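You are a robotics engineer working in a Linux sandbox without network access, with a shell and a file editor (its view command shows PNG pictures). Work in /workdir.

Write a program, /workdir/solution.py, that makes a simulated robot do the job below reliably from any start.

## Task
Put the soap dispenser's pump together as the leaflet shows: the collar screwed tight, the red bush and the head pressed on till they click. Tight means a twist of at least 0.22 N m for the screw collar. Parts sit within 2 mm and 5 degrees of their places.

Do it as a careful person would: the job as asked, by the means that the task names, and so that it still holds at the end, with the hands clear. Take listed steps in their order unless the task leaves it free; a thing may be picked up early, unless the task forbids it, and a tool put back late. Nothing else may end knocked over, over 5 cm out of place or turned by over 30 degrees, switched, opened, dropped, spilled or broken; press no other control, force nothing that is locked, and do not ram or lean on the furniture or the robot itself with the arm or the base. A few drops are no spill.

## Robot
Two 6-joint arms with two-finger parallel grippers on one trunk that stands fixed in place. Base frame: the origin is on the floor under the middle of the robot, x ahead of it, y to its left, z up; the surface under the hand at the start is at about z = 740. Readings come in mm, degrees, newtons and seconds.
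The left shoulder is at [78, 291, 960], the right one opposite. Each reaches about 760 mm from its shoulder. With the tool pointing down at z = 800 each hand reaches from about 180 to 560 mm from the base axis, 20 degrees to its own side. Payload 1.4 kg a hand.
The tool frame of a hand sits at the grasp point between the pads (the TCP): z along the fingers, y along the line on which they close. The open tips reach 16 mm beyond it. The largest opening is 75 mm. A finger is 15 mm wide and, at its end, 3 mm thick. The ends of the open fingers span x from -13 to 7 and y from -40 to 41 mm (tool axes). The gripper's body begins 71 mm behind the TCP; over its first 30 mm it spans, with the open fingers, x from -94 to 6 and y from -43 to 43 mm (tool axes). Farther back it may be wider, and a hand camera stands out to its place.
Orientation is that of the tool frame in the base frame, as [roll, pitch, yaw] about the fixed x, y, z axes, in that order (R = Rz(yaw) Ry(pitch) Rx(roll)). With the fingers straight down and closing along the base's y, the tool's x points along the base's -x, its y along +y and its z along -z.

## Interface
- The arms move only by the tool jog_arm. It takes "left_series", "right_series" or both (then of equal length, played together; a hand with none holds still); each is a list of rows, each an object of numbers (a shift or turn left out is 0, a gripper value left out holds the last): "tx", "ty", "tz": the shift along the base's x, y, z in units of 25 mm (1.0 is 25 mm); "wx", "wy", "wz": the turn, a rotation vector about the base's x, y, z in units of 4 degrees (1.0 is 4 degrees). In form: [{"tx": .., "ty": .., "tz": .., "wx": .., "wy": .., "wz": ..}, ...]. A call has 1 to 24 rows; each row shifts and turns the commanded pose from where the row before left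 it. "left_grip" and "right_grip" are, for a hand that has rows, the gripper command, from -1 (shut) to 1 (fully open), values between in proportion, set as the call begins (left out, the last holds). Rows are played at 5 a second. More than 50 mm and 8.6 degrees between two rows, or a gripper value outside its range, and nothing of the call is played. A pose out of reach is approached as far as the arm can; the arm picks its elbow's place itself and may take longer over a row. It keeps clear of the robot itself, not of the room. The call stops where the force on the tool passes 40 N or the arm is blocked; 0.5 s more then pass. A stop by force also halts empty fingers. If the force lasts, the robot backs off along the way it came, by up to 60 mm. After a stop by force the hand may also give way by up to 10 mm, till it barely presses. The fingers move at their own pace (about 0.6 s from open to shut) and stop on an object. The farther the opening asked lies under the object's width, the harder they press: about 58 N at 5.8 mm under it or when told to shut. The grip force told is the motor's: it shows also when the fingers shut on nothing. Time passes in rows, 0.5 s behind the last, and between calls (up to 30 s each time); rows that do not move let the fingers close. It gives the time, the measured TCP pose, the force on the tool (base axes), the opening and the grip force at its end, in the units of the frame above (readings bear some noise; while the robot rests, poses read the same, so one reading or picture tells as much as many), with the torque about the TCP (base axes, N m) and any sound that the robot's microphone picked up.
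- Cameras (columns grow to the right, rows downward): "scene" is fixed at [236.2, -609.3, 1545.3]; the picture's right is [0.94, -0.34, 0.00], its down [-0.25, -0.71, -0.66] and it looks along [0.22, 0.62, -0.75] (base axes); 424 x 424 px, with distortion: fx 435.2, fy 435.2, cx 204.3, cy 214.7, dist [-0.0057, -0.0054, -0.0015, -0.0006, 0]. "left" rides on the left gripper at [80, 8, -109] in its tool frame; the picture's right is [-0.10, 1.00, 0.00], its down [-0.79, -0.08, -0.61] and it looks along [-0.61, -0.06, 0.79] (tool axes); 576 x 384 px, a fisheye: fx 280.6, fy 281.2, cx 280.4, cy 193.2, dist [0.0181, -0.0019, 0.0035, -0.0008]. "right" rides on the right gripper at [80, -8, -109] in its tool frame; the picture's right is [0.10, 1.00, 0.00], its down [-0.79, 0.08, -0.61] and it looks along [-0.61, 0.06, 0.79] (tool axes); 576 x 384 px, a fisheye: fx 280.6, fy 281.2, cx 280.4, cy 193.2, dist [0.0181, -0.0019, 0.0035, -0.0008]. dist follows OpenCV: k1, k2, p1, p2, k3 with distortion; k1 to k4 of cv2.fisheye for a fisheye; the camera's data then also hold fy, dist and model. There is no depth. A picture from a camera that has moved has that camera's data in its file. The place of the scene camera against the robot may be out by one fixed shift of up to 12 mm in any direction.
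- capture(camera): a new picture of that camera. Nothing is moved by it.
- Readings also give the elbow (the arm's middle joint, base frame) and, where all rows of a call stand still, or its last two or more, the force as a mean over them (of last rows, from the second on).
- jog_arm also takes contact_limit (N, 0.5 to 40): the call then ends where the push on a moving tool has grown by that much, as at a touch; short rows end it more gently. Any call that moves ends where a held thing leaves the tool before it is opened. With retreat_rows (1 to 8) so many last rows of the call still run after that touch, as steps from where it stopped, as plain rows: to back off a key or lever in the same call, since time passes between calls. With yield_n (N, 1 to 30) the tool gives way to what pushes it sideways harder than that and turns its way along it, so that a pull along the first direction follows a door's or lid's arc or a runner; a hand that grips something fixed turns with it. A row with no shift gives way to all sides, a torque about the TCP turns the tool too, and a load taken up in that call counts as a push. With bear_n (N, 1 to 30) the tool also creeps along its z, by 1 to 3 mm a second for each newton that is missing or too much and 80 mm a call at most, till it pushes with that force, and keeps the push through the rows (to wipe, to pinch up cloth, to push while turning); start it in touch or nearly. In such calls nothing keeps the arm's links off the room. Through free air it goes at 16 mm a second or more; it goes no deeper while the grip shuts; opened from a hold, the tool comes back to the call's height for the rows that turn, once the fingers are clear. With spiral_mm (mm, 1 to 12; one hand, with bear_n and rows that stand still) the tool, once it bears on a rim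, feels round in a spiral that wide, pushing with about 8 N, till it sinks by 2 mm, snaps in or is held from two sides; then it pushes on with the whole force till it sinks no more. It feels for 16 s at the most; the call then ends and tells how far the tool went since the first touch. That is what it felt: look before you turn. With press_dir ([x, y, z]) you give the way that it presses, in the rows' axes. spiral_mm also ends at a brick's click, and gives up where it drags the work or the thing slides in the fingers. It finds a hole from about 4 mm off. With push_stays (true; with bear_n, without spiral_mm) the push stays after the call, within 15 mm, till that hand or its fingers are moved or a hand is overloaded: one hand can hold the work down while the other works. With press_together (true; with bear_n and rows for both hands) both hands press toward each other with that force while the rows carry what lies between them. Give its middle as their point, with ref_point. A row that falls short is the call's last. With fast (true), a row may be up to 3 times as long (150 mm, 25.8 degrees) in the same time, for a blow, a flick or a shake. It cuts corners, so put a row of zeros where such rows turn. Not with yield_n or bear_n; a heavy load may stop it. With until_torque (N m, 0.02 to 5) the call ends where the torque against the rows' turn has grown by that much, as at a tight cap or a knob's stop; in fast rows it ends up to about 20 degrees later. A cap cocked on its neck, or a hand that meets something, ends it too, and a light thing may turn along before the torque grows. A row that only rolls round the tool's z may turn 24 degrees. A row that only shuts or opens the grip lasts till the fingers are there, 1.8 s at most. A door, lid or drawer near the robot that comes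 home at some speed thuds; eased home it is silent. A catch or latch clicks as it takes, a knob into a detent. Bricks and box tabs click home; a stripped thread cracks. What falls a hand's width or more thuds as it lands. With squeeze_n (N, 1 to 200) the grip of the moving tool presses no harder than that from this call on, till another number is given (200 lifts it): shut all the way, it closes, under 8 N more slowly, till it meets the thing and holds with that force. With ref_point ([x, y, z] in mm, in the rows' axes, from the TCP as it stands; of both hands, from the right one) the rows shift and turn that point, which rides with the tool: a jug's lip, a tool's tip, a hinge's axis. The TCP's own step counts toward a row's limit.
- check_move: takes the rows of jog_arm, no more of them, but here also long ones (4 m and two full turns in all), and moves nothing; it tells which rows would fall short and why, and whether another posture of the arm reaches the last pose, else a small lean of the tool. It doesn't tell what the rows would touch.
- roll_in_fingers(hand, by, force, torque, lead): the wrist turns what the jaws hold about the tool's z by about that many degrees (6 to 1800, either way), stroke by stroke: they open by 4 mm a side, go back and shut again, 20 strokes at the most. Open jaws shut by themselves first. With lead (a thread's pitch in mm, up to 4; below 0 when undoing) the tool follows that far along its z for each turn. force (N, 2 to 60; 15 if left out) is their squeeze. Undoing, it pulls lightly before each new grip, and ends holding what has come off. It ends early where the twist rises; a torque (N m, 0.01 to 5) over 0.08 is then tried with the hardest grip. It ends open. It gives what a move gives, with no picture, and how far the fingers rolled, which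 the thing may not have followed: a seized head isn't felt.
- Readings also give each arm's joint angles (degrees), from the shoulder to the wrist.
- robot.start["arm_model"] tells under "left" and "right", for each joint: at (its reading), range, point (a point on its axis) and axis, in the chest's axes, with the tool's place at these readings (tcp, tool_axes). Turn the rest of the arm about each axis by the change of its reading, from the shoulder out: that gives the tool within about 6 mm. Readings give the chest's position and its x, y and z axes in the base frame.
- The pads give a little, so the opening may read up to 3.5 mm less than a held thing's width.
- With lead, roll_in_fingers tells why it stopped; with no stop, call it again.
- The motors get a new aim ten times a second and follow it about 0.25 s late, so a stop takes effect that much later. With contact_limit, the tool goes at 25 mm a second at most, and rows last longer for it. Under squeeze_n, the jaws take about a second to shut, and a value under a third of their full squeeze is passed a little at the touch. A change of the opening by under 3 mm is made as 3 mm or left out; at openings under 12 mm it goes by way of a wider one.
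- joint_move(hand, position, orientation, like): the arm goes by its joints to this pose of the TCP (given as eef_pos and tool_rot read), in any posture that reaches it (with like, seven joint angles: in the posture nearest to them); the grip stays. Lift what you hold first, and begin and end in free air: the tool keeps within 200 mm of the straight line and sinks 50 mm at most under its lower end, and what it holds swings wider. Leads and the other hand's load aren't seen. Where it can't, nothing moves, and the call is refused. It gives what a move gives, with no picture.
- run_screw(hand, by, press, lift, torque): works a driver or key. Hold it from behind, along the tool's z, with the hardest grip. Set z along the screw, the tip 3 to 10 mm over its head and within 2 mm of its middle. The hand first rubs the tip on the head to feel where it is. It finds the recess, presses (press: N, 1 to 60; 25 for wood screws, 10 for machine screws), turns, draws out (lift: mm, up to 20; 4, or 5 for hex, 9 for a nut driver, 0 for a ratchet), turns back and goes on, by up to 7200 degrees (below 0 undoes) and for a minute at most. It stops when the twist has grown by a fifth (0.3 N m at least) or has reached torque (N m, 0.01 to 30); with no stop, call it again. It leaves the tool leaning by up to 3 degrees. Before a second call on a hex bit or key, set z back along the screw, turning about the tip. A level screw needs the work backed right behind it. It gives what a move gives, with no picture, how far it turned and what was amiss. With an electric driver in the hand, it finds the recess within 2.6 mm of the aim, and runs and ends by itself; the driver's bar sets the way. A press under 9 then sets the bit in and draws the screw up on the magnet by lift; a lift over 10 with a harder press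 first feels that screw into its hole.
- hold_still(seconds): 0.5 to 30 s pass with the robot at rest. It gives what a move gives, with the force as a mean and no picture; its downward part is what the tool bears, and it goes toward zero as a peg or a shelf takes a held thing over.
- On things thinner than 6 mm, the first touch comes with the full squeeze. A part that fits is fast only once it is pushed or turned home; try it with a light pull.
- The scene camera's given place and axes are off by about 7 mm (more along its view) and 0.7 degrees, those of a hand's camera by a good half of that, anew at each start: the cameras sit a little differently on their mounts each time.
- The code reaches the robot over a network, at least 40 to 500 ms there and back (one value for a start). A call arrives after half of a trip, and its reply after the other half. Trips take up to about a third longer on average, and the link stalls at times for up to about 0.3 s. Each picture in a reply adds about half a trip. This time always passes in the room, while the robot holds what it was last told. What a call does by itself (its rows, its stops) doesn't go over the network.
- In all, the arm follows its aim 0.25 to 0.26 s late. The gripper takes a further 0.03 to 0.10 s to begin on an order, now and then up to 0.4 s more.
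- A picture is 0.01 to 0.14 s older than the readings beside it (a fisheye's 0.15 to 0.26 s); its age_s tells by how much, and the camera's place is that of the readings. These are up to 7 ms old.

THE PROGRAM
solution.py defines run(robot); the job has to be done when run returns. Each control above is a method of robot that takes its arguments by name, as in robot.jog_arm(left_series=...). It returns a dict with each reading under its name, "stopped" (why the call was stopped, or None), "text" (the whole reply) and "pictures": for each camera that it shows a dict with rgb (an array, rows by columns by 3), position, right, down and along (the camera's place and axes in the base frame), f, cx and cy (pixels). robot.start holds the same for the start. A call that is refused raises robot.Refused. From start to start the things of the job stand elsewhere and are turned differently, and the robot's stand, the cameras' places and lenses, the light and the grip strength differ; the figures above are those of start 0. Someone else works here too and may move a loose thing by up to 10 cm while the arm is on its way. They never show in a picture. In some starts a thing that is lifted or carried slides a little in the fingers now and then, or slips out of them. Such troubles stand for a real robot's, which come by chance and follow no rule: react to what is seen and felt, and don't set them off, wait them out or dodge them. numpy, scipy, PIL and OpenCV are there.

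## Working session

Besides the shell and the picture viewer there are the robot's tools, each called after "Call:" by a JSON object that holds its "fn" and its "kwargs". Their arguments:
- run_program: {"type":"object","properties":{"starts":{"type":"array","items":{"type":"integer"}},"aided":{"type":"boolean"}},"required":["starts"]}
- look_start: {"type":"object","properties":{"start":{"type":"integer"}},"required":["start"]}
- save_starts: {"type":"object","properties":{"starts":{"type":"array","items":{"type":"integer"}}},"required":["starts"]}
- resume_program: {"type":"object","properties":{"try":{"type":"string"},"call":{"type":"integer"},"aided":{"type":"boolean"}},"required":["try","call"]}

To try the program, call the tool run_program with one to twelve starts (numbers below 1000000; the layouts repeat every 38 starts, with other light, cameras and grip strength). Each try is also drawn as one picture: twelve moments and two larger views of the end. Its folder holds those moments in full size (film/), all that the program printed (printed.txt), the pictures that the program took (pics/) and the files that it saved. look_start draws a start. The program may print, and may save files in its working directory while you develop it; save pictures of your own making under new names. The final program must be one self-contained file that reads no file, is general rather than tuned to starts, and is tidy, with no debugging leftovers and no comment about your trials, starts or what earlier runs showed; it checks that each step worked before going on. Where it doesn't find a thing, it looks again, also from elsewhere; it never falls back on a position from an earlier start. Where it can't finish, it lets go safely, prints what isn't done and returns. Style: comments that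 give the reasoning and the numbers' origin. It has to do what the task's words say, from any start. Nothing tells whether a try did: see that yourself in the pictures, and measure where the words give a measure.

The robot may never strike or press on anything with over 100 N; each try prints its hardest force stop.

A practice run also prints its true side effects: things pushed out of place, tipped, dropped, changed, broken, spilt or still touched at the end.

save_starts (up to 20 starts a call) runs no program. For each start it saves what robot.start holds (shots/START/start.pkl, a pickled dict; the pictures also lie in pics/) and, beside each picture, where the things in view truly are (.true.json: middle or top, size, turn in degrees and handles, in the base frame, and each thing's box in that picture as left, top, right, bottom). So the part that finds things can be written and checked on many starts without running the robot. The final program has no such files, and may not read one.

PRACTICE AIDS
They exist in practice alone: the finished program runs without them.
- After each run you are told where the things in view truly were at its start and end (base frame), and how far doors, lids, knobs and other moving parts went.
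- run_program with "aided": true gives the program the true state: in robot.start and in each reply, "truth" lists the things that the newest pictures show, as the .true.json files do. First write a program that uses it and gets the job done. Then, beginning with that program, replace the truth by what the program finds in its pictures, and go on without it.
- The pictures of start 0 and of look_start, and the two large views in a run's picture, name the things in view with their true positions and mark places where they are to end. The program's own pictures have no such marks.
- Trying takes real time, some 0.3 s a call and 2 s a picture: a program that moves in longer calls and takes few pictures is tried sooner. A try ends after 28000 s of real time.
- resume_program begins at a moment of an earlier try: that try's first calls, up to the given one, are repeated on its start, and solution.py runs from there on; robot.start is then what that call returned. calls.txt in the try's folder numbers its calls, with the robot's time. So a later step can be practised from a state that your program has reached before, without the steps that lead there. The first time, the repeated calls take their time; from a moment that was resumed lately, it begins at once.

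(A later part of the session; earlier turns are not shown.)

```bash
cd /workdir && cat src/d_view.py src/e_belief.py
```

```text
# ======================================================================================
# Pictures, and fitting a known shape to one.
# ======================================================================================

# Colours as the hand cameras see them beside the grey table: hue, its play, and the least
# saturation; for the pale and dark ones, the range of brightness (the table has 100).
HUES = {'crimson': (1, 4, 0.55), 'orange': (10.5, 4, 0.55), 'wood': (33, 5, 0.35),
        'yellow': (45.5, 4.5, 0.35), 'teal': (184, 14, 0.22), 'blue': (223, 12, 0.4)}
GREYS = {'green': (30, 300), 'white': (50, 300), 'grey': (25, 70), 'black': (1, 48)}


def ramp(x, zero, one):
    return np.clip((x - zero) / (one - zero), 0, 1)


def disc(size):
    return cv2.getStructuringElement(cv2.MORPH_ELLIPSE, (size, size))


class View:
    """A hand camera's picture, scaled so that the grey table reads 100 in every channel."""

    def __init__(self, picture, table_grey):
        self.rgb = (picture['rgb'] * (100 / np.asarray(table_grey))).astype(np.float32)
        self.focal = np.array([picture['f'], picture['fy']])
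        self.centre = np.array([picture['cx'], picture['cy']])
        self.bend = np.r_[np.asarray(picture['dist'])[::-1], 1]
        self.soft = cv2.GaussianBlur(self.rgb, (0, 0), 0.8)
        self.light = self.rgb.mean(2)
        self.chroma = self.rgb @ np.exp(2j * np.pi * np.arange(3) / 3) / (self.light + 8)
        self.maps = {}

    def pixel(self, points):
        off = norm(points[..., :2]) + 1e-9
        theta = np.arctan2(off, points[..., 2])
        scale = theta * np.polyval(self.bend, theta ** 2) / off
        return self.centre + self.focal * points[..., :2] * scale[..., None]

    def ray(self, pixels):
        m = (np.asarray(pixels, float) - self.centre) / self.focal
        theta = bent = norm(m) + 1e-9
        for _ in range(5):
            theta = bent / np.polyval(self.bend, theta ** 2)
        return np.concatenate([m * (np.sin(theta) / bent)[..., None], np.cos(theta)[..., None]], -1)

    def shows(self, pixels, border=4):
        """Inside the frame and the lens's circle."""
        size = np.array(self.rgb.shape[1::-1])
        return (((pixels > border) & (pixels < size - 1 - border)).all(-1)
                & (norm(pixels - self.centre) < 285 - border))

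    def wires(self):
        """The spring mirrors its surroundings and has no colour of its own.  This gives a view
        that is bright wherever the picture is full of lines under five pixels wide."""
        if 'wires' not in self.maps:
            light = np.log(self.soft.mean(2) + 25)
            thin = cv2.morphologyEx(light, cv2.MORPH_CLOSE, disc(5)) - cv2.morphologyEx(light, cv2.MORPH_OPEN, disc(5))
            busy = cv2.GaussianBlur(cv2.morphologyEx(ramp(thin, 0.02, 0.07), cv2.MORPH_CLOSE, disc(7)), (0, 0), 1.0)
            view = self.maps['wires'] = copy.copy(self)
            view.rgb = view.soft = np.dstack([40 * busy] * 3)
            view.maps = {'steel': busy, 'wires': view}
        return self.maps['wires']

    def likeness(self, colour):
        """For each pixel, 0 to 1: how well it matches a colour, in light or in shade."""
        if colour not in self.maps:
            strength = np.abs(self.chroma)
            if colour in HUES:
                hue, play, least = HUES[colour]
                turned = self.chroma * np.exp(-1j * np.radians(hue))
                like = (ramp(turned.real, 0.55 * least, least)
                        * ramp(np.abs(np.angle(turned, deg=True)), 1.7 * play, play))
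            else:
                # Warm and cool light shift greys along the hue of 38 degrees; green lies across that.
                green = (self.chroma * np.exp(-1j * np.radians(128))).real
                dark, bright = GREYS[colour]
                like = (ramp(self.light, 0.7 * dark, dark) * ramp(self.light, 1.3 * bright, bright)
                        * ramp(strength, 0.35, 0.22)
                        * (ramp(green, 0.03, 0.07) if colour == 'green' else ramp(green, 0.1, 0.06)))
            self.maps[colour] = like.astype(np.float32)
        return self.maps[colour]


def sample(image, pixels, how=cv2.INTER_LINEAR):
    return cv2.remap(image, pixels.astype(np.float32), None, how, borderMode=cv2.BORDER_REPLICATE)


def on_rim(rows):
    return norm(rows[:, OUTWARD]) > 0


class Outline:
    """The points of a body's outline that a view shows, about `spacing` pixels apart.
    T is the body's pose and `others` lists (solids, pose), all in the camera's frame.
    `trusted` picks the rows of the outline to use."""

    def __init__(self, view, solids, T, others=(), spacing=2.0, trusted=None):
        eye = inverse(T)[:3, 3]
        parts = [solid.outline(eye) for solid in solids]
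        rows = np.vstack(parts)
        colours = np.repeat([solid.colour for solid in solids], [len(part) for part in parts])
        P = carry(T, rows[:, PLACE])
        length = rows[:, LENGTH] * norm(np.cross(rows[:, ALONG] @ T[:3, :3].T, unit(P)))
        covered = np.cumsum(length / norm(P) * view.focal[0] * (1 if trusted is None else trusted(rows)))
        self.spacing = max(spacing, covered[-1] * spacing / 1200)       # long outlines are thinned
        keep = np.diff((covered / self.spacing).astype(int), prepend=0) > 0
        keep[keep] = ~hidden(P[keep], np.zeros(3), [(solids, T)])
        self.whole = keep.sum()
        keep[keep] = view.shows(view.pixel(P[keep])) & ~hidden(P[keep], np.zeros(3), others)
        self.view, self.rows, self.colours = view, rows[keep], colours[keep]
        self.on_rim = on_rim(self.rows)
        self.count = keep.sum()

    def project(self, T):
        """Pixels, their normals (out of the body), and how a nudge of T moves them that way."""
        view, local, R = self.view, self.rows[:, PLACE], T[:3, :3]
        P = carry(T, local)
        pixels = view.pixel(P)
        J = np.stack([view.pixel(P + 1e-3 * axis) - pixels for axis in R.T], -1) * 1e3
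        along = unit(np.einsum('nij,nj->ni', J, self.rows[:, ALONG]))
        normals = along[:, ::-1] * [1, -1]
        outward = np.einsum('nij,nj->ni', J, self.rows[:, OUTWARD])
        normals *= np.where(np.sum(normals * outward, 1) < 0, -1, 1)[:, None]
        by_shift = np.einsum('ni,nij->nj', normals, J)
        return pixels, normals, np.c_[by_shift, np.radians(np.cross(local, by_shift))]

    def likeness(self, pixels):
        """How well the pixels (one row per point) match the colour of each point's solid."""
        out = np.zeros(pixels.shape[:2], np.float32)
        for colour in set(self.colours):
            mine = self.colours == colour
            out[mine] = sample(self.view.likeness(colour), pixels[mine])
        return out

    def edges(self, pixels, normals, reach):
        """Edges in the picture across each point: their offsets, and how much each looks like ours."""
        t = np.arange(-reach - 2, reach + 2.1, 0.5)
        line = pixels[:, None] + normals[:, None] * t[:, None]
        aside = (normals[:, ::-1] * [-1, 1])[:, None]
        rgb = sum(sample(self.view.rgb, line + k * aside, cv2.INTER_CUBIC) for k in (-1, 0, 1)) / 3
        step = norm(rgb[:, 2:] - rgb[:, :-2])
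        before, here, after = step[:, 2:-4], step[:, 3:-3], step[:, 4:-2]
        offsets = t[4:-4] + 0.25 * np.clip((before - after) / np.minimum(before - 2 * here + after, -1e-6), -1, 1)
        like = self.likeness(line)
        colour = np.where(self.on_rim[:, None], like[:, :-8], np.minimum(like[:, :-8], like[:, 8:]))
        # Grain gives steps of up to 4 per pixel; a step of 8 counts half.
        worth = ((here >= before) & (here > after)) * here ** 2 / (here ** 2 + 8 ** 2)
        return offsets, worth * (0.1 + 0.9 * colour)

    def search(self, T, reach):
        """The shift in the picture, within `reach` pixels, that lays the outline best on edges."""
        pixels, normals, _ = self.project(T)
        stride = 1 if reach < 14 else 2
        t = np.arange(-(reach // stride), reach // stride + 1) * stride
        shifts = np.stack(np.meshgrid(t, t), -1).reshape(-1, 2)
        at, n = pixels[:, None] + shifts, normals[:, None]
        aside = n[..., ::-1] * [-1, 1]
        soft = self.view.soft
        across = norm(sample(soft, at + 1.2 * n) - sample(soft, at - 1.2 * n))
        along = norm(sample(soft, at + 1.2 * aside) - sample(soft, at - 1.2 * aside))
        score = np.maximum(across - along, 0) / (across + 12) * (0.1 + 0.9 * self.likeness(at - 2 * n))
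        score = score.mean(0) * (1 - 0.15 * (norm(shifts) / reach) ** 2)
        return shifts[score.argmax()]


def misfit(solid, points, eye):
    """How far errors of the model, blur and shading may lead a fit astray, as a covariance in the
    body's own axes.  A round body is symmetric about the plane through its axis and the eye, so
    they mostly act within that plane."""
    if not isinstance(solid, Round):
        return spread(0.15, 0.15, 0.15, 0.1, 0.1, 0.1)
    middle = points[:, 2].mean() * EZ
    sight = eye - middle
    side, none = unit(np.cross(EZ, sight)), np.zeros(3)
    modes = np.array([np.r_[0.35 * EZ, none], np.r_[0.012 * sight, none], np.r_[none, 1.0 * side],
                      np.r_[0.1 * side, none], np.r_[none, 0.3 * unit(sight)]]) @ adjoint(pose(middle)).T
    return modes.T @ modes


class Fit:
    """A body's pose in a view, from a guess with covariance `doubt` (in the body's own axes).

    It holds the pose T; what the picture alone says of the nudge from the guess (`info`, `pull`,
    as Belief.learn takes them); the `count` of outline points in sight; the `share` of them that
    lie on an edge; and the `surprise`, in standard deviations, of the pose found."""

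    # Blur and shading move all edges of a body alike, which no number of points averages out:
    # by about this many pixels sideways, downward and out of the body.
    COMMON = np.array([0.15, 0.15, 0.5])
    # The spring's outline is lost in any clutter behind it, and the pale bottle's on the table.
    # So fewer of their points are found, and these less exactly.
    USUAL, COARSE = {'steel': 0.5, 'green': 0.85}, {'steel': 2.5, 'green': 2.0}

    def __init__(self, view, solids, guess, doubt, others=(), trusted=None):
        self.T, self.share, self.count, self.surprise = guess, 0.0, 0, np.inf
        coarse = self.COARSE.get(solids[0].colour, 1)
        if solids[0].colour == 'steel':
            view, trusted = view.wires(), on_rim
        outline = Outline(view, solids, guess, others, 4.0, trusted)
        if outline.count < 4:
            return
        slack = misfit(solids[0], outline.rows[:, PLACE], inverse(guess)[:3, 3]) * coarse ** 2
        doubt = doubt + slack + spread(0.05, 0.05, 0.05, 0.05, 0.05, 0.05)
        prior = np.linalg.inv(doubt)
        _, normals, J = outline.project(guess)
        play = np.sqrt(np.sum(J @ doubt * J, 1).max())
        if play > 1.2:
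            shift = outline.search(guess, int(min(3 * play + 1, 40)))
            left = np.linalg.inv(J.T @ J + prior)
            self.T = nudge(guess, left @ J.T @ (normals @ shift))
            bend = J - normals @ np.linalg.lstsq(normals, J, rcond=None)[0]
            play = np.sqrt(np.sum(bend @ doubt * bend, 1).mean())
        start = np.clip(1.5 * play, 1.2, 5)
        # Each point is drawn to the edges near it; `blur` says how near, and shrinks.
        for k, blur in enumerate([*np.geomspace(start, 0.7, 3 + int(2 * start)), 0.7, 0.7]):
            if k % 3 == 0:
                outline = Outline(view, solids, self.T, others, 2.0, trusted)
                if outline.count < 8:
                    return
            pixels, normals, J = outline.project(self.T)
            offsets, worth = outline.edges(pixels, normals, int(2 * blur + 2))
            worth = worth * np.exp(-0.5 * (offsets / blur) ** 2)
            total = worth.sum(1)
            self.found = total / (total + 0.15)
            misses = np.sum(worth * offsets, 1) / (total + 1e-9) + J @ gap(guess, self.T)
            A = np.c_[J, normals, outline.on_rim]
            weighed = A.T * self.found / (0.5 * coarse) ** 2
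            H, g = weighed @ A, weighed @ misses
            drop = H[:6, 6:] @ np.linalg.inv(H[6:, 6:] + np.diag((self.COMMON * coarse) ** -2))
            self.info, self.pull = H[:6, :6] - drop @ H[6:, :6], g[:6] - drop @ g[6:]
            step = np.linalg.solve(self.info + prior, self.pull)
            self.T = nudge(guess, step)
        discount = np.linalg.inv(np.eye(6) + self.info @ slack)
        self.info, self.pull = discount @ self.info, discount @ self.pull
        self.outline, self.count = outline, outline.count
        self.share = np.average(self.found > 0.5, weights=0.2 + outline.on_rim) / self.USUAL.get(solids[0].colour, 1)
        self.surprise = np.sqrt(step @ prior @ step)


# ======================================================================================
# The arms' build, and the belief about where everything truly is.
# ======================================================================================

TABLE = 740.0
SIDES = ('left', 'right')
SHOULDERS = {'left': (60, 300, 960), 'right': (60, -300, 960)}
# From robot.start['arm_model']: for each joint the offset that leads to it, its axis and its
# built-in bend.  The joints are base, shoulder, elbow, wrist pitch, wrist yaw and roll.
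LINKS = [((0, 0, 0), 2, 0), ((20, 0, 0), 1, 0), ((0, 0, 264), 1, -13.76),
         ((0, 0, 252.24), 1, 13.76), ((0, 0, 74), 0, 0), ((0, 0, 0), 2, 0)]
TOOL = pose((44, 0, 166.3))
# The joints' ranges, less a few degrees; the elbow is also kept off its straight position.
RANGES = np.array([(-140, 140), (-80, 110), (28, 168), (-84, 84), (-84, 84), (-113, 113)])
MOUNTS = {'left': pose((80, 8, -109), turn((-28.50, -31.35, 91.73))),
          'right': pose((80, -8, -109), turn((-30.61, -27.72, 81.03)))}
# Half the slack between each motor and its link, measured with the hand cameras.
SLACK = np.array([0.11, 0.025, 0.0, 0.03, 0.085, 0.03])


def links(q):
    """The frames behind the six joints and the tool's frame, from the arm's base.  q may be a stack."""
    T, frames = np.eye(4), []
    for j, (offset, axis, bend) in enumerate(LINKS):
        a, u, v = np.radians(q[..., j] + bend), (axis + 1) % 3, (axis + 2) % 3
        step = np.zeros(q.shape[:-1] + (4, 4)) + pose(offset)
        step[..., u, u] = step[..., v, v] = np.cos(a)
        step[..., v, u], step[..., u, v] = np.sin(a), -np.sin(a)
        T = T @ step
        frames.append(T)
    return np.stack(frames + [T @ TOOL], -3)


def joints_for(T):
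    """The joint angles for tool poses given from the arm's base; NaN where out of reach."""
    R = T[..., :3, :3]
    x, y, z = np.moveaxis(T[..., :3, 3] - R @ TOOL[:3, 3], -1, 0)
    base = np.arctan2(y, x)
    c, s = np.cos(base)[..., None], np.sin(base)[..., None]
    ahead, aside = c * R[..., 0, :] + s * R[..., 1, :], c * R[..., 1, :] - s * R[..., 0, :]
    dip = np.arctan2(ahead[..., 2], R[..., 2, 2]) % (2 * np.pi)
    upper, fore, wrist = (LINKS[j][0][2] for j in (2, 3, 4))
    r, z = np.hypot(x, y) - LINKS[1][0][0] - wrist * np.sin(dip), z - wrist * np.cos(dip)
    cosine = (r * r + z * z - upper ** 2 - fore ** 2) / (2 * upper * fore)
    elbow = np.arccos(np.where(np.abs(cosine) < 1, cosine, np.nan))
    shoulder = np.arctan2(r, z) - np.arctan2(fore * np.sin(elbow), upper + fore * np.cos(elbow))
    q = [base, shoulder, elbow, dip - shoulder - elbow, -np.arcsin(np.clip(aside[..., 2], -1, 1)),
         np.arctan2(aside[..., 0], aside[..., 1])]
    return np.degrees(np.stack(q, -1)) - [bend for _, _, bend in LINKS]


def adjoint(T):
    """Turns a nudge of the frame T into the same motion as a nudge of the frame T is given in."""
    A = np.kron(np.eye(2), T[:3, :3])
    A[:3, 3:] = np.radians(np.cross(T[:3, 3], T[:3, :3].T).T)
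    return A


def joint_levers(q):
    """The nudge of the tool for one degree of each joint."""
    frames = links(q)
    back = inverse(frames[6])
    return np.array([adjoint(back @ frames[j])[:, 3 + LINKS[j][1]] for j in range(6)]).T


def error_terms(q):
    """How an arm's 16 joint errors add to its motors' angles: six fixed offsets, the droop of the
    four loaded joints (as the sine of their link's lean), and six that wander as the arm moves."""
    lean = np.radians(np.cumsum(q[..., 1:4], -1))
    A = np.zeros(q.shape + (16,)) + np.c_[np.eye(6), np.zeros((6, 4)), np.eye(6)]
    A[..., [1, 2, 3], [6, 7, 8]] = np.sin(lean)
    A[..., 4, 9] = -np.sin(np.radians(q[..., 4])) * np.cos(lean[..., 2])
    return A


def spread(*deviations):
    return np.diag(np.square(np.array(deviations, float)))


class Known:
    """A pose T, and by J how it is nudged by an error in each number of the belief."""

    def __init__(self, T, J):
        self.T, self.J = T, J

    def __matmul__(self, other):
        if isinstance(other, Known):
            return Known(self.T @ other.T, adjoint(inverse(other.T)) @ self.J + other.J)
        return Known(self.T @ other, adjoint(inverse(other)) @ self.J)

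    def seen_from(self, other):
        return Known(inverse(other.T), -adjoint(other.T) @ other.J) @ self


class Belief:
    """One Kalman filter over the arms' errors, the cameras' mounts and the things' poses.

    The readings are several millimetres and degrees off, and the parts fit within one; so every
    picture is used to learn the arms along with the things.  A thing's pose is kept in the frame
    that it moves with: the room's, a hand's or another thing's."""

    WANDER = np.array([0.07, 0.05, 0.05, 0.08, 0.08, 0.08])     # what the model leaves unexplained

    def __init__(self, things):
        names = [side + what for side in SIDES for what in (' base', ' mount', ' joints')] + list(things)
        ends = np.cumsum([16 if name.endswith('joints') else 6 for name in names])
        self.slots = {name: slice(a, b) for name, a, b in zip(names, np.r_[0, ends], ends)}
        self.cov = np.zeros((ends[-1], ends[-1]))
        self.values, self.frames, self.shapes = {}, {}, dict(things)
        self.motors, self.slack = {}, {side: np.zeros(6) for side in SIDES}
        # The deviations are those of the arms and mounts from one setting-up to the next.
        for side in SIDES:
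            self.put(side + ' base', pose(SHOULDERS[side]), spread(8, 5, 4, 0.4, 0.9, 0.4))
            self.put(side + ' mount', MOUNTS[side], spread(2.5, 2.5, 5, 0.35, 0.35, 0.35))
            slot = self.slots[side + ' joints']
            self.values[side + ' joints'] = np.r_[np.zeros(6), 0.2, 0.1, 0.3, 0.3, np.zeros(6)]
            self.cov[slot, slot] = spread(0.8, 0.8, 0.8, 2.5, 2.5, 2.5, 0.4, 0.4, 0.4, 0.4, *self.WANDER)

    def fixed(self, T):
        return Known(T, np.zeros((6, len(self.cov))))

    def own(self, name):
        return Known(self.values[name], np.eye(len(self.cov))[self.slots[name]])

    def put(self, name, known, noise, frame='room'):
        """Sets a pose (plain or Known) within a frame, with added noise in its own axes."""
        known, slot = known if isinstance(known, Known) else self.fixed(known), self.slots[name]
        across = known.J @ self.cov
        within = across @ known.J.T + noise
        self.cov[slot], self.cov[:, slot] = across, across.T
        self.cov[slot, slot] = within
        self.values[name], self.frames[name] = known.T, frame

    def attach(self, name, frame, noise):
        self.put(name, self.where(name).seen_from(self.where(frame)), noise, frame)

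    def loosen(self, name, noise):
        self.cov[self.slots[name], self.slots[name]] += noise

    def forget(self, name):
        self.values.pop(name, None)
        self.frames.pop(name, None)

    def true_joints(self, side, q):
        return q + error_terms(q) @ self.values[side + ' joints']

    def where(self, name):
        """The Known pose in the room of a thing, or of a hand's tool."""
        if name == 'room':
            return self.fixed(np.eye(4))
        if name not in SIDES:
            return self.where(self.frames[name]) @ self.own(name)
        q = self.true_joints(name, self.motors[name]) + self.slack[name]
        arm = self.fixed(links(q)[6])
        arm.J[:, self.slots[name + ' joints']] = joint_levers(q) @ error_terms(self.motors[name])
        return self.own(name + ' base') @ arm

    def at(self, name):
        """The same as a plain pose."""
        if name == 'room':
            return np.eye(4)
        if name not in SIDES:
            return self.at(self.frames[name]) @ self.values[name]
        return self.values[name + ' base'] @ links(self.true_joints(name, self.motors[name]) + self.slack[name])[6]

    def camera(self, side):
        return self.where(side) @ self.own(side + ' mount')

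    def doubt(self, known):
        return known.J @ self.cov @ known.J.T

    def learn(self, known, info, pull):
        """Takes in a measured nudge of a Known pose, as its information and information * nudge."""
        gain = self.cov @ known.J.T @ np.linalg.inv(np.eye(6) + info @ self.doubt(known))
        step = gain @ pull
        self.cov = self.cov - gain @ info @ known.J @ self.cov
        self.cov = (self.cov + self.cov.T) / 2
        for name, value in self.values.items():
            mine = step[self.slots[name]]
            self.values[name] = nudge(value, mine) if value.ndim == 2 else value + mine

    def move(self, side, q):
        """Takes in the motors' new angles.  The links trail them by the slack."""
        change = q - self.motors.get(side, q)
        slack = np.clip(self.slack[side] - change, -SLACK, SLACK)
        self.shake(side, 1 - np.exp(-norm(change) / 25), 0.3 * np.abs(slack - self.slack[side]))
        self.motors[side], self.slack[side] = q, slack

    def shake(self, side, share, extra=0.0):
        """Forgets a share of the arm's wandering errors."""
        end = self.slots[side + ' joints'].stop
        slot, kept = slice(end - 6, end), 1 - share
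        self.values[side + ' joints'][-6:] *= kept
        self.cov[slot] *= kept
        self.cov[:, slot] *= kept
        self.cov[slot, slot] += np.diag((1 - kept ** 2) * self.WANDER ** 2 + extra ** 2)
```

```bash
cd /workdir && cat src/f_arm.py src/g_room.py src/h_eyes.py
```

```text
# ======================================================================================
# Moving an arm.
# ======================================================================================

class Trouble(Exception):
    """A step didn't work; the text says how."""


# Friction stops each motor this far short of its aim, give or take SCATTER (degrees).
DEAD_BAND = np.array([0.19, 0.48, 0.40, 0.28, 0.31, 0.25])
SCATTER = 0.13
STIFFNESS = np.array([80, 80, 80, 10, 10, 10])      # N m a radian, from pressing on the table
OPEN = 75.0


def between(A, B, share):
    """The pose part of the way from A to B, on a straight line."""
    return nudge(A, share * gap(A, B))


def ramp_to(a, b, pace, turning=6.5):
    """Even steps from one posture to another: `pace` mm and `turning` degrees of the tool at most."""
    tools = links(a + (b - a) * np.linspace(0, 1, 5)[:, None])[:, 6]
    steps = np.array([gap(A, B) for A, B in zip(tools, tools[1:])])
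    count = int(4 * max(norm(steps[:, :3]).max() / pace, norm(steps[:, 3:]).max() / turning, np.abs(b - a).max() / 40)) + 1
    return a + (b - a) * np.arange(1, count + 1)[:, None] / count


class Arm:
    """Moves are planned in the motors' angles and handed over as rows of tool steps, so that each
    joint's dead band can be made up for by itself."""

    def __init__(self, side, robot, belief):
        self.side, self.robot, self.belief = side, robot, belief
        self.other, self.load, self.grey = None, None, None
        self.note(robot.start)
        self.aim = self.q.copy()        # where the motors were last told to go
        self.bias = np.zeros(6)         # the aim, less the reading, at which a motor doesn't push

    @property
    def q(self):
        return self.belief.motors[self.side]

    @property
    def tool(self):
        return self.belief.at(self.side)

    def note(self, reply):
        """Takes the readings of a reply.  The joint angles are rounded to 0.1 degree, which is
        0.7 mm at the tool, so they are refined by the tool's and the elbow's readings."""
        side, mirror = self.side, 1 if self.side == 'right' else -1
        a = reply[side + '_joint angles']
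        rough = np.array([mirror * a[0], a[1], a[3], a[4], mirror * (a[5] - 90), mirror * a[6]])
        roll, pitch, yaw = reply[side + '_tool_rot']
        read = pose(np.subtract(reply[side + '_eef_pos'], SHOULDERS[side]),
                    turn(yaw * EZ) @ turn(pitch * EY) @ turn(roll * EX))
        elbow = np.subtract(reply[side + '_elbow'], SHOULDERS[side])

        def misses(step):
            frames = links(rough + step)
            off = gap(read, frames[6])
            return np.r_[step / 0.04, off[:3] / 0.1, off[3:] / 0.04, (frames[2, :3, 3] - elbow) / 0.1]

        self.belief.move(side, rough - np.linalg.lstsq(slopes(misses, 6), misses(np.zeros(6)), rcond=None)[0])
        self.opening = reply[side + '_grip_width']
        self.force = np.array(reply.get(side + '_mean force', reply[side + '_wrist_force']))
        self.reply = reply

    def motors_for(self, T):
        """The motors' angles that truly put the tool at T (or a stack); NaN where none do."""
        true = joints_for(inverse(self.belief.values[self.side + ' base']) @ T)
        q = true
        for _ in range(2):
            q = q + true - self.belief.true_joints(self.side, q)
        return np.where(((q > RANGES[:, 0]) & (q < RANGES[:, 1])).all(-1, keepdims=True), q, np.nan)

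    def frames(self, q):
        return self.belief.values[self.side + ' base'] @ links(self.belief.true_joints(self.side, q))

    def play(self, aims, opening=None, **options):
        """Sends the motors through the aims, one a row.  Returns why it stopped short, or None."""
        if opening is not None:
            options[self.side + '_grip'] = float(np.clip(2 * opening / OPEN - 1, -1, 1))
        aims = [q for a, b in zip([self.aim, *aims], aims) for q in ramp_to(a, b, 44, 7.5)]
        for first in range(0, len(aims), 24):
            batch = np.array([self.aim, *aims[first:first + 24]])
            tools = links(batch)[:, 6]
            steps = [np.r_[(B - A)[:3, 3] / 25, turn_vector(B[:3, :3] @ A[:3, :3].T) / 4]
                     for A, B in zip(tools, tools[1:])]
            rows = [dict(zip(('tx', 'ty', 'tz', 'wx', 'wy', 'wz'), step.tolist())) for step in steps]
            self.note(self.robot.jog_arm(**{self.side + '_series': rows}, **options))
            self.aim = batch[-1]
            # After a stop, or a row that fell short, the robot's own aim is about where the arm is.
            if self.reply['stopped']:
                self.aim = self.q + self.bias
                return self.reply['stopped']
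        return None

    def strain_for(self, q, push, twist=0.0):
        """How far beyond the postures q the motors must aim to push the load straight down with
        `push` N, and to twist it clockwise with `twist` N m.  Aiming lower would not do: the
        wrist is so much softer than the arm that the hand would swerve."""
        point = self.belief.values[self.load][:3, 3] if self.load else 15 * EZ
        levers = adjoint(pose(-point)) @ joint_levers(q)
        down = -self.frames(q)[6, 2, :3]
        return np.degrees((np.degrees(push * down @ levers[:3]) / 1000 + twist * down @ levers[3:]) / STIFFNESS)

    def follow(self, path, pace=30.0, free=True, push=0.0, **options):
        """Goes through motor angles, `pace` mm a row at most, leading each joint by its dead band.
        In `free` air, what is left of the way teaches the bias."""
        aims = []
        for a, b in zip([self.q, *path], path):
            way = np.clip((b - a) / 0.1, -1, 1)
            aims += [q + self.bias + way * DEAD_BAND + (push and self.strain_for(q, push)) for q in ramp_to(a, b, pace)]
        stopped = self.play(aims + aims[-1:], **options)
        if free and not stopped:
            short = path[-1] - self.q
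            if np.abs(short).max() > 2.5:
                log('SHORT', self.side, path[-1], self.q, self.other.q, self.reply['text'][-400:])
                self.aim = self.q + self.bias
                return 'fell short'
            self.bias += 0.3 * short * (np.abs(b - a) > 0.3)
        return stopped

    def straight(self, goal, start=None):
        """Motor angles along the straight line to the tool pose `goal`."""
        start = self.tool if start is None else start
        step = gap(start, goal)
        count = int(max(norm(step[:3]) / 10, norm(step[3:]) / 5)) + 1
        return self.motors_for(np.array([between(start, goal, k / count) for k in range(1, count + 1)]))

    def line(self, goal, pace=15.0, **options):
        path = self.straight(goal)
        if np.isnan(path).any():
            raise Trouble('a straight move leaves the reach of the arm')
        return self.follow(path, pace, **options)

    def step_joints(self, change):
        """A small move of some joints, while the others rest in the middle of their dead bands."""
        way, start = np.sign(change), self.q
        change = change + (way * SLACK + self.belief.slack[self.side]) * (way != 0)
        aim = start + change + self.bias + way * DEAD_BAND
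        self.play([(self.aim + aim) / 2, aim])
        self.bias += 0.35 * np.clip(start + change - self.q, -0.5, 0.5)

    def settle(self, goal, tip, across=0.4, along=1.0, tilt=1.0, axis=EZ, tries=10):
        """Brings the tool's point `tip` to where it is in the pose `goal`, within tolerances across
        and along an axis of the room.  Every joint that moves adds its scatter, so each step
        takes the few joints that promise the least error.  Returns whether it got there."""
        to_axis = swing(axis, EZ)
        for attempt in range(tries + 1):
            T = self.tool
            into = to_axis @ T[:3, :3]
            weigh = np.diag(1 / np.array([across, across, along, tilt, tilt, 5 * tilt]))
            weigh = weigh @ np.kron(np.eye(2), into) @ adjoint(pose(-tip))
            miss = weigh @ gap(T, goal)
            if max(norm(miss[:2]), abs(miss[2]), norm(miss[3:])) < 1:
                return True
            if attempt == tries:
                return False
            levers, best = weigh @ joint_levers(self.q), (np.inf, None)
            for chosen in (np.arange(1, 64)[:, None] >> np.arange(6)) % 2 > 0:
                A, change = levers[:, chosen], np.zeros(6)
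                change[chosen] = np.linalg.solve(A.T @ A + 1e-3 * np.eye(chosen.sum()), A.T @ miss)
                # Scatter counts half: an unlucky step can be taken again.
                cost = norm(miss - levers @ change) ** 2 + 0.5 * SCATTER ** 2 * np.sum(A * A)
                best = min(best, (cost, change), key=lambda option: option[0])
            self.step_joints(best[1])

    def fingers(self, opening, squeeze=None):
        options = {} if squeeze is None else {'squeeze_n': squeeze}
        self.play([self.aim] * (1 if squeeze is None else 6), opening, **options)

    def photo(self):
        picture = self.robot.capture(camera=self.side)['pictures'][self.side]
        return View(picture, self.grey)


# ======================================================================================
# Keeping clear: the arms as balls, against the things as the belief has them.
# ======================================================================================

STAND = [box('grey', (-200, 165), (-380, 380), (0, 905), 200)] + [
    cup('grey', 75, 0, 895, 1020, (x, y, 0)) for x, y, _ in SHOULDERS.values()]
FAR = 40.0          # clearances are told up to this


def finger_balls(opening):
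    """Balls (x, y, z, radius) that fill the two fingers, in the tool's frame."""
    balls = []
    for z in (14.5, 12, 9, 5, 0, -6, -13, -22, -33, -46):
        radius = np.interp(z, (-58, -13, 16), (11, 3.1, 1.3))
        near, far = np.interp(z, (-58, 16), (9.5, 7)) - radius, np.interp(z, (-58, 16), (-68, -5.5)) + radius
        y = opening / 2 + radius + np.interp(z, (-58, 16), (2, 0))
        for x in np.linspace(near, far, int((near - far) / max(2 * radius, 4)) + 2):
            balls += [(x, y, z, radius), (x, -y, z, radius)]
    return np.array(balls)


def arm_balls(side, opening):
    """Balls round an arm, by link: the fingers, their roots, the plate that these run on, the motor
    and the camera on its bracket.  They are a little larger than the things they stand for."""
    roots = [(x, y, -63, 13.5) for x in np.linspace(-84, -1, 7) for y in (opening / 2 + 15, -opening / 2 - 15)]
    plate = [(x, y, -85, 19) for x in np.linspace(-79, -9, 4) for y in np.linspace(-29, 29, 4)]
    motor = [(-44, 0, -115, 38), (-44, 0, -145, 40)]
    camera = [(x, MOUNTS[side][1, 3], z, radius) for x, z, radius in ((84, -113, 26), (55, -128, 12), (30, -130, 12), (5, -130, 12))]
    return {1: np.array([(0, 0, z, 50) for z in (150, 210)]),
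            2: np.array([(0, 0, z, 48) for z in (0, 65, 130, 190, 252)]),
            4: np.array([(0, 0, 0, 48)]),
            6: np.vstack([finger_balls(opening), roots, plate, motor, camera])}


def load_balls(name):
    """Balls round a carried thing, in its own frame."""
    balls = []
    for solid in SHAPES[name]:
        if isinstance(solid, Round):
            ends = min(solid.radius / 2, (solid.high - solid.low) / 2)
            heights = np.linspace(solid.low + ends, solid.high - ends, int((solid.high - solid.low) / 10) + 2)
            balls += [(0, 0, z, solid.radius) for z in heights]
        else:
            balls += [(*corner, 3) for corner in solid.corners]
    return np.array(balls)


def placed_balls(arm, q, opening, with_load):
    """Centres (posture, ball, xyz) and radii of an arm's balls for a stack of postures."""
    frames, sets = arm.frames(q), arm_balls(arm.side, opening)
    if with_load and arm.load:
        balls = load_balls(arm.load)
        sets[6] = np.vstack([sets[6], np.c_[carry(arm.belief.values[arm.load], balls[:, :3]), balls[:, 3]]])
    centres = [np.einsum('nij,mj->nmi', frames[:, k, :3, :3], balls[:, :3]) + frames[:, k, None, :3, 3]
               for k, balls in sets.items()]
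    return np.concatenate(centres, 1), np.concatenate([balls[:, 3] for balls in sets.values()])


def ball_clearance(centres, radii, bodies):
    """The least distance, for each row of balls, to the bodies [(solids, pose)]."""
    out = np.full(centres.shape[:2], FAR)
    radii = np.broadcast_to(radii, out.shape)
    for solids, T in bodies:
        back = inverse(T)
        for solid in solids:
            near = norm(centres - carry(T, solid.middle)) < solid.extent + radii + FAR
            if near.any():
                out[near] = np.minimum(out[near], solid.distance(carry(back, centres[near])) - radii[near])
    return out.min(1)


def standing(belief, skip=()):
    """The things that aren't in a hand, as (solids, pose)."""
    return [(SHAPES[name], belief.at(name)) for name in SHAPES
            if name in belief.values and name not in skip and belief.frames[name] not in SIDES]


def clearance(arm, q, opening=None, skip=(), with_load=False, mind_other=True):
    """How far the arm stays from everything, in each of a stack of postures (-FAR if NaN)."""
    out, real = np.full(len(q), -FAR), ~np.isnan(q).any(1)
    if real.any():
        centres, radii = placed_balls(arm, q[real], arm.opening if opening is None else opening, with_load)
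        least = np.minimum((centres[..., 2] - radii).min(1) - TABLE,
                           ball_clearance(centres, radii, standing(arm.belief, skip) + [(STAND, np.eye(4))]))
        out[real] = np.minimum(least, apart(centres, radii, arm.other, arm.other.q[None]) if mind_other else FAR)
    return out


def apart(centres, radii, other, q, opening=None):
    """The least distance of each row of balls to the other arm in the postures q."""
    theirs, sizes = placed_balls(other, q, other.opening if opening is None else opening, False)
    if other.load and opening is None:
        theirs, sizes = placed_balls(other, q, other.opening, True)
    gaps = cdist(centres.reshape(-1, 3), theirs.reshape(-1, 3)) - np.tile(sizes, len(q))
    return (gaps.min(1).reshape(len(centres), -1) - radii).min(1)


def route(arm, goal, room=14.0):
    """Postures that take the arm and its load to the posture `goal`, `room` mm clear of everything
    (less close to either end, if it begins or ends in a tight place).  None if there is no way."""
    ends = np.array([arm.q, goal])
    tight, tools = clearance(arm, ends, with_load=True), arm.frames(ends)[:, 6]

    def clear(q):
        away = norm(arm.frames(q)[:, 6, None, :3, 3] - tools[:, :3, 3])
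        return clearance(arm, q, with_load=True) >= np.minimum(room, (tight - 1.5 + 0.1 * away).min(1))

    def free(a, b):
        q = a + (b - a) * np.linspace(0, 1, int(np.abs(b - a).max() / 1.2) + 2)[:, None]
        return clear(np.vstack([q[1:3], q[::7], q[-3:]])).all() and clear(q).all()

    if free(*ends):
        return [goal]
    # Stops on the way: drawn up or back from either end, and scattered round the ends and home.
    # The shortest way over them is tried, and a leg that proves blocked is struck out.
    drawn = np.array([shifted(T, d * way) for T in tools for d in (20, 50, 90, 140)
                      for way in (EZ, -T[:3, 2], unit(EZ - T[:3, 2]))])
    raised = [q + (0, -lift, fold, lift - fold, 0, 0) for q in ends for lift, fold in ((10, 0), (20, 0), (25, 20), (40, 30))]
    scattered = np.random.default_rng(0).normal([*ends, HOME[arm.side]], (20, 12, 15, 20, 20, 20), (40, 3, 6))
    stops = np.clip(np.vstack([arm.motors_for(drawn), raised, HOME[arm.side], *scattered]), *RANGES.T)
    stops = np.vstack([ends, stops[clear(stops)]])
    legs, tried = cdist(*[stops * (1, 1, 0.8, 0.5, 0.4, 0.15)] * 2) ** 1.2 + 8, set()
    while len(tried) < 400:
        before = dijkstra(legs, indices=1, return_predecessors=True)[1]
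        way = [0]
        while before[way[-1]] >= 0:
            way.append(before[way[-1]])
        if way[-1] != 1:
            return None
        for a, b in zip(way, way[1:]):
            if (a, b) not in tried:
                tried.add((a, b))
                if not free(stops[a], stops[b]):
                    legs[a, b] = legs[b, a] = np.inf
                    break
        else:
            return list(stops[way[1:]])
    return None


def bearing(arm, point):
    """The direction of a point from an arm's shoulder."""
    x, y, _ = point - SHOULDERS[arm.side]
    return np.degrees(np.arctan2(y, x))


def hand_turn(heading, pitch):
    """The hand with its fingers down, then swung forward by `pitch`, seen to face `heading`."""
    return turn(heading * EZ) @ turn(-pitch * EY) @ np.diag([-1.0, 1, -1])


# Where an arm waits: above its own side of the table, clear of the middle.
HOME = {side: joints_for(pose((250, 40 * sign, 60), hand_turn(0, 15))) for side, sign in zip(SIDES, (1, -1))}


def travel(arm, goal, pace=35.0):
    path = route(arm, goal)
    if path is None:
        raise Trouble('no free way for the %s arm' % arm.side)
    stopped = arm.follow(path, pace)
    if stopped:
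        raise Trouble('the %s arm stopped: %s' % (arm.side, stopped))


# ======================================================================================
# Looking: pictures go into the belief.
# ======================================================================================

def sight_blockers(arm, camera, skip=()):
    """Everything that may stand in the way of a camera at this pose, in its frame."""
    belief, back = arm.belief, inverse(camera)
    things = [(belief.shapes[name], belief.at(name)) for name in SHAPES if name in belief.values and name not in skip]
    return [(solids, back @ T) for solids, T in things + [(gripper(arm.other.opening), arm.other.tool)]] + [
        (gripper(arm.opening), inverse(belief.values[arm.side + ' mount']))]


def learn_mount(arm, view):
    """The fingers' outline tells how the camera sits on the hand.  Only their ends are alike."""
    belief = arm.belief
    seen = belief.fixed(np.eye(4)).seen_from(belief.own(arm.side + ' mount'))
    fit = Fit(view, gripper(arm.opening), seen.T, belief.doubt(seen),
              trusted=lambda rows: (rows[:, 2] > -44) & on_rim(rows) & (np.abs(rows[:, 2] + 12.9) > 0.01))
    if fit.share > 0.6:
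        belief.learn(seen, fit.info, fit.pull)
    return fit


def fit_thing(arm, view, name, noise=0.0):
    belief = arm.belief
    camera = belief.camera(arm.side)
    seen = belief.where(name).seen_from(camera)
    blockers = sight_blockers(arm, camera.T, [name])
    return seen, Fit(view, belief.shapes[name], seen.T, belief.doubt(seen) + noise, blockers)


def shift_noise(belief, name):
    """How far a thing may have shifted unnoticed: in the fingers, on the bottle or over the table."""
    frame, middle = belief.frames[name], pose(SHAPES[name][0].middle)
    if frame != 'room':
        return adjoint(middle) @ (spread(4, 4, 4, 9, 9, 9) if frame in SIDES else spread(1, 1, 3, 3, 3, 9)) @ adjoint(middle).T
    A = adjoint(middle @ pose(R=belief.at(name)[:3, :3].T))
    return A @ spread(6, 6, 0.2, 0.3, 0.3, 5) @ A.T


def look(arm, names, view=None, steady=()):
    """Takes a picture and learns from each of the named things that is found about where the belief
    has it.  Returns name: True (found), False (in sight, but not there) or None (out of sight)."""
    view, found, belief = view or arm.photo(), {}, arm.belief
    for name in names:
        seen, fit = fit_thing(arm, view, name)
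        if name not in steady and fit.count >= 15 and (fit.share < 0.75 or fit.surprise > 4):
            noise = shift_noise(belief, name)
            _, wider = fit_thing(arm, view, name, noise)
            if wider.share > max(0.65, fit.share + (0.08 if fit.surprise < 4 else -0.05)):
                belief.loosen(name, noise)
                fit = wider
        found[name] = None if fit.count < 15 else bool(fit.share > 0.6 and fit.surprise < 4)
        if found[name]:
            belief.learn(seen, fit.info, fit.pull)
    return found


def table_grey(picture):
    """The table's colour in this camera: the commonest near-grey where the table should be."""
    view = View(picture, (100, 100, 100))
    camera = pose(picture['position'], np.c_[picture['right'], picture['down'], picture['along']])
    spots = np.array([(x, y, TABLE) for x in range(220, 640, 8) for y in range(-450, 450, 8)])
    pixels = view.pixel(carry(inverse(camera), spots))
    # The gripper fills the lower middle of the picture.
    pixels = pixels[view.shows(pixels) & (pixels[:, 1] < 150 + 0.4 * np.abs(pixels[:, 0] - 280))]
    colours = sample(view.rgb, pixels[None])[0] + 1
    grey = np.median(colours, 0)
    for _ in range(3):
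        ratio = np.log(colours / grey)
        grey = np.median(colours[(np.ptp(ratio, axis=1) < 0.12) & (np.abs(ratio.mean(1)) < 0.4)], 0)
    return grey


def vantage(arm, points, headings, best_heading, avoid=None, distances=(150, 180, 220), dips=(15, 25, 35)):
    """A posture from which the arm's camera sees all the points past its own fingers.  `headings`
    and `dips` are directions of sight to choose from; `avoid` holds postures of the other arm."""
    middle, mount = np.mean(points, 0), arm.belief.values[arm.side + ' mount']
    options = np.array([(h, dip, d, aside, pitch) for h in headings for dip in dips for d in distances
                        for aside in (-40, -25, 0, 25, 40) for pitch in range(50 - dip, 90 - dip, 10)], float)
    turns = {key: hand_turn(*key) for key in {(h + aside, pitch) for h, _, _, aside, pitch in options}}
    tools = np.tile(np.eye(4), (len(options), 1, 1))
    tools[:, :3, :3] = [turns[h + aside, pitch] for h, _, _, aside, pitch in options]
    h, dip = np.radians(options[:, :2].T)
    sight = np.c_[np.cos(h) * np.cos(dip), np.sin(h) * np.cos(dip), -np.sin(dip)]
    tools[:, :3, 3] = middle - options[:, 2:3] * sight - tools[:, :3, :3] @ mount[:3, 3]
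    q = arm.motors_for(tools)
    cost = (options[:, 2] / 10 + np.abs(options[:, 0] - best_heading) / 5 + np.abs(options[:, 1] - np.median(dips)) / 5
            + np.abs(options[:, 3]) / 25 + np.abs(q[:, 4]) / 40)
    hand = [(gripper(arm.opening), np.eye(4))]
    for k in np.argsort(cost)[:np.isfinite(cost).sum()]:
        local = carry(inverse(tools[k]), points)
        seen = unit(carry(inverse(mount), local))
        # The picture spans 39 degrees up and down and 57 to the sides.
        if (np.abs(seen[:, :2]) > (0.75, 0.56)).any() or hidden(local, mount[:3, 3], hand).any():
            continue
        if clearance(arm, q[k:k + 1], mind_other=avoid is None)[0] < 16:
            continue
        if avoid is None or apart(*placed_balls(arm, q[k:k + 1], arm.opening, False), arm.other, avoid)[0] > 22:
            return q[k]
    return None
```

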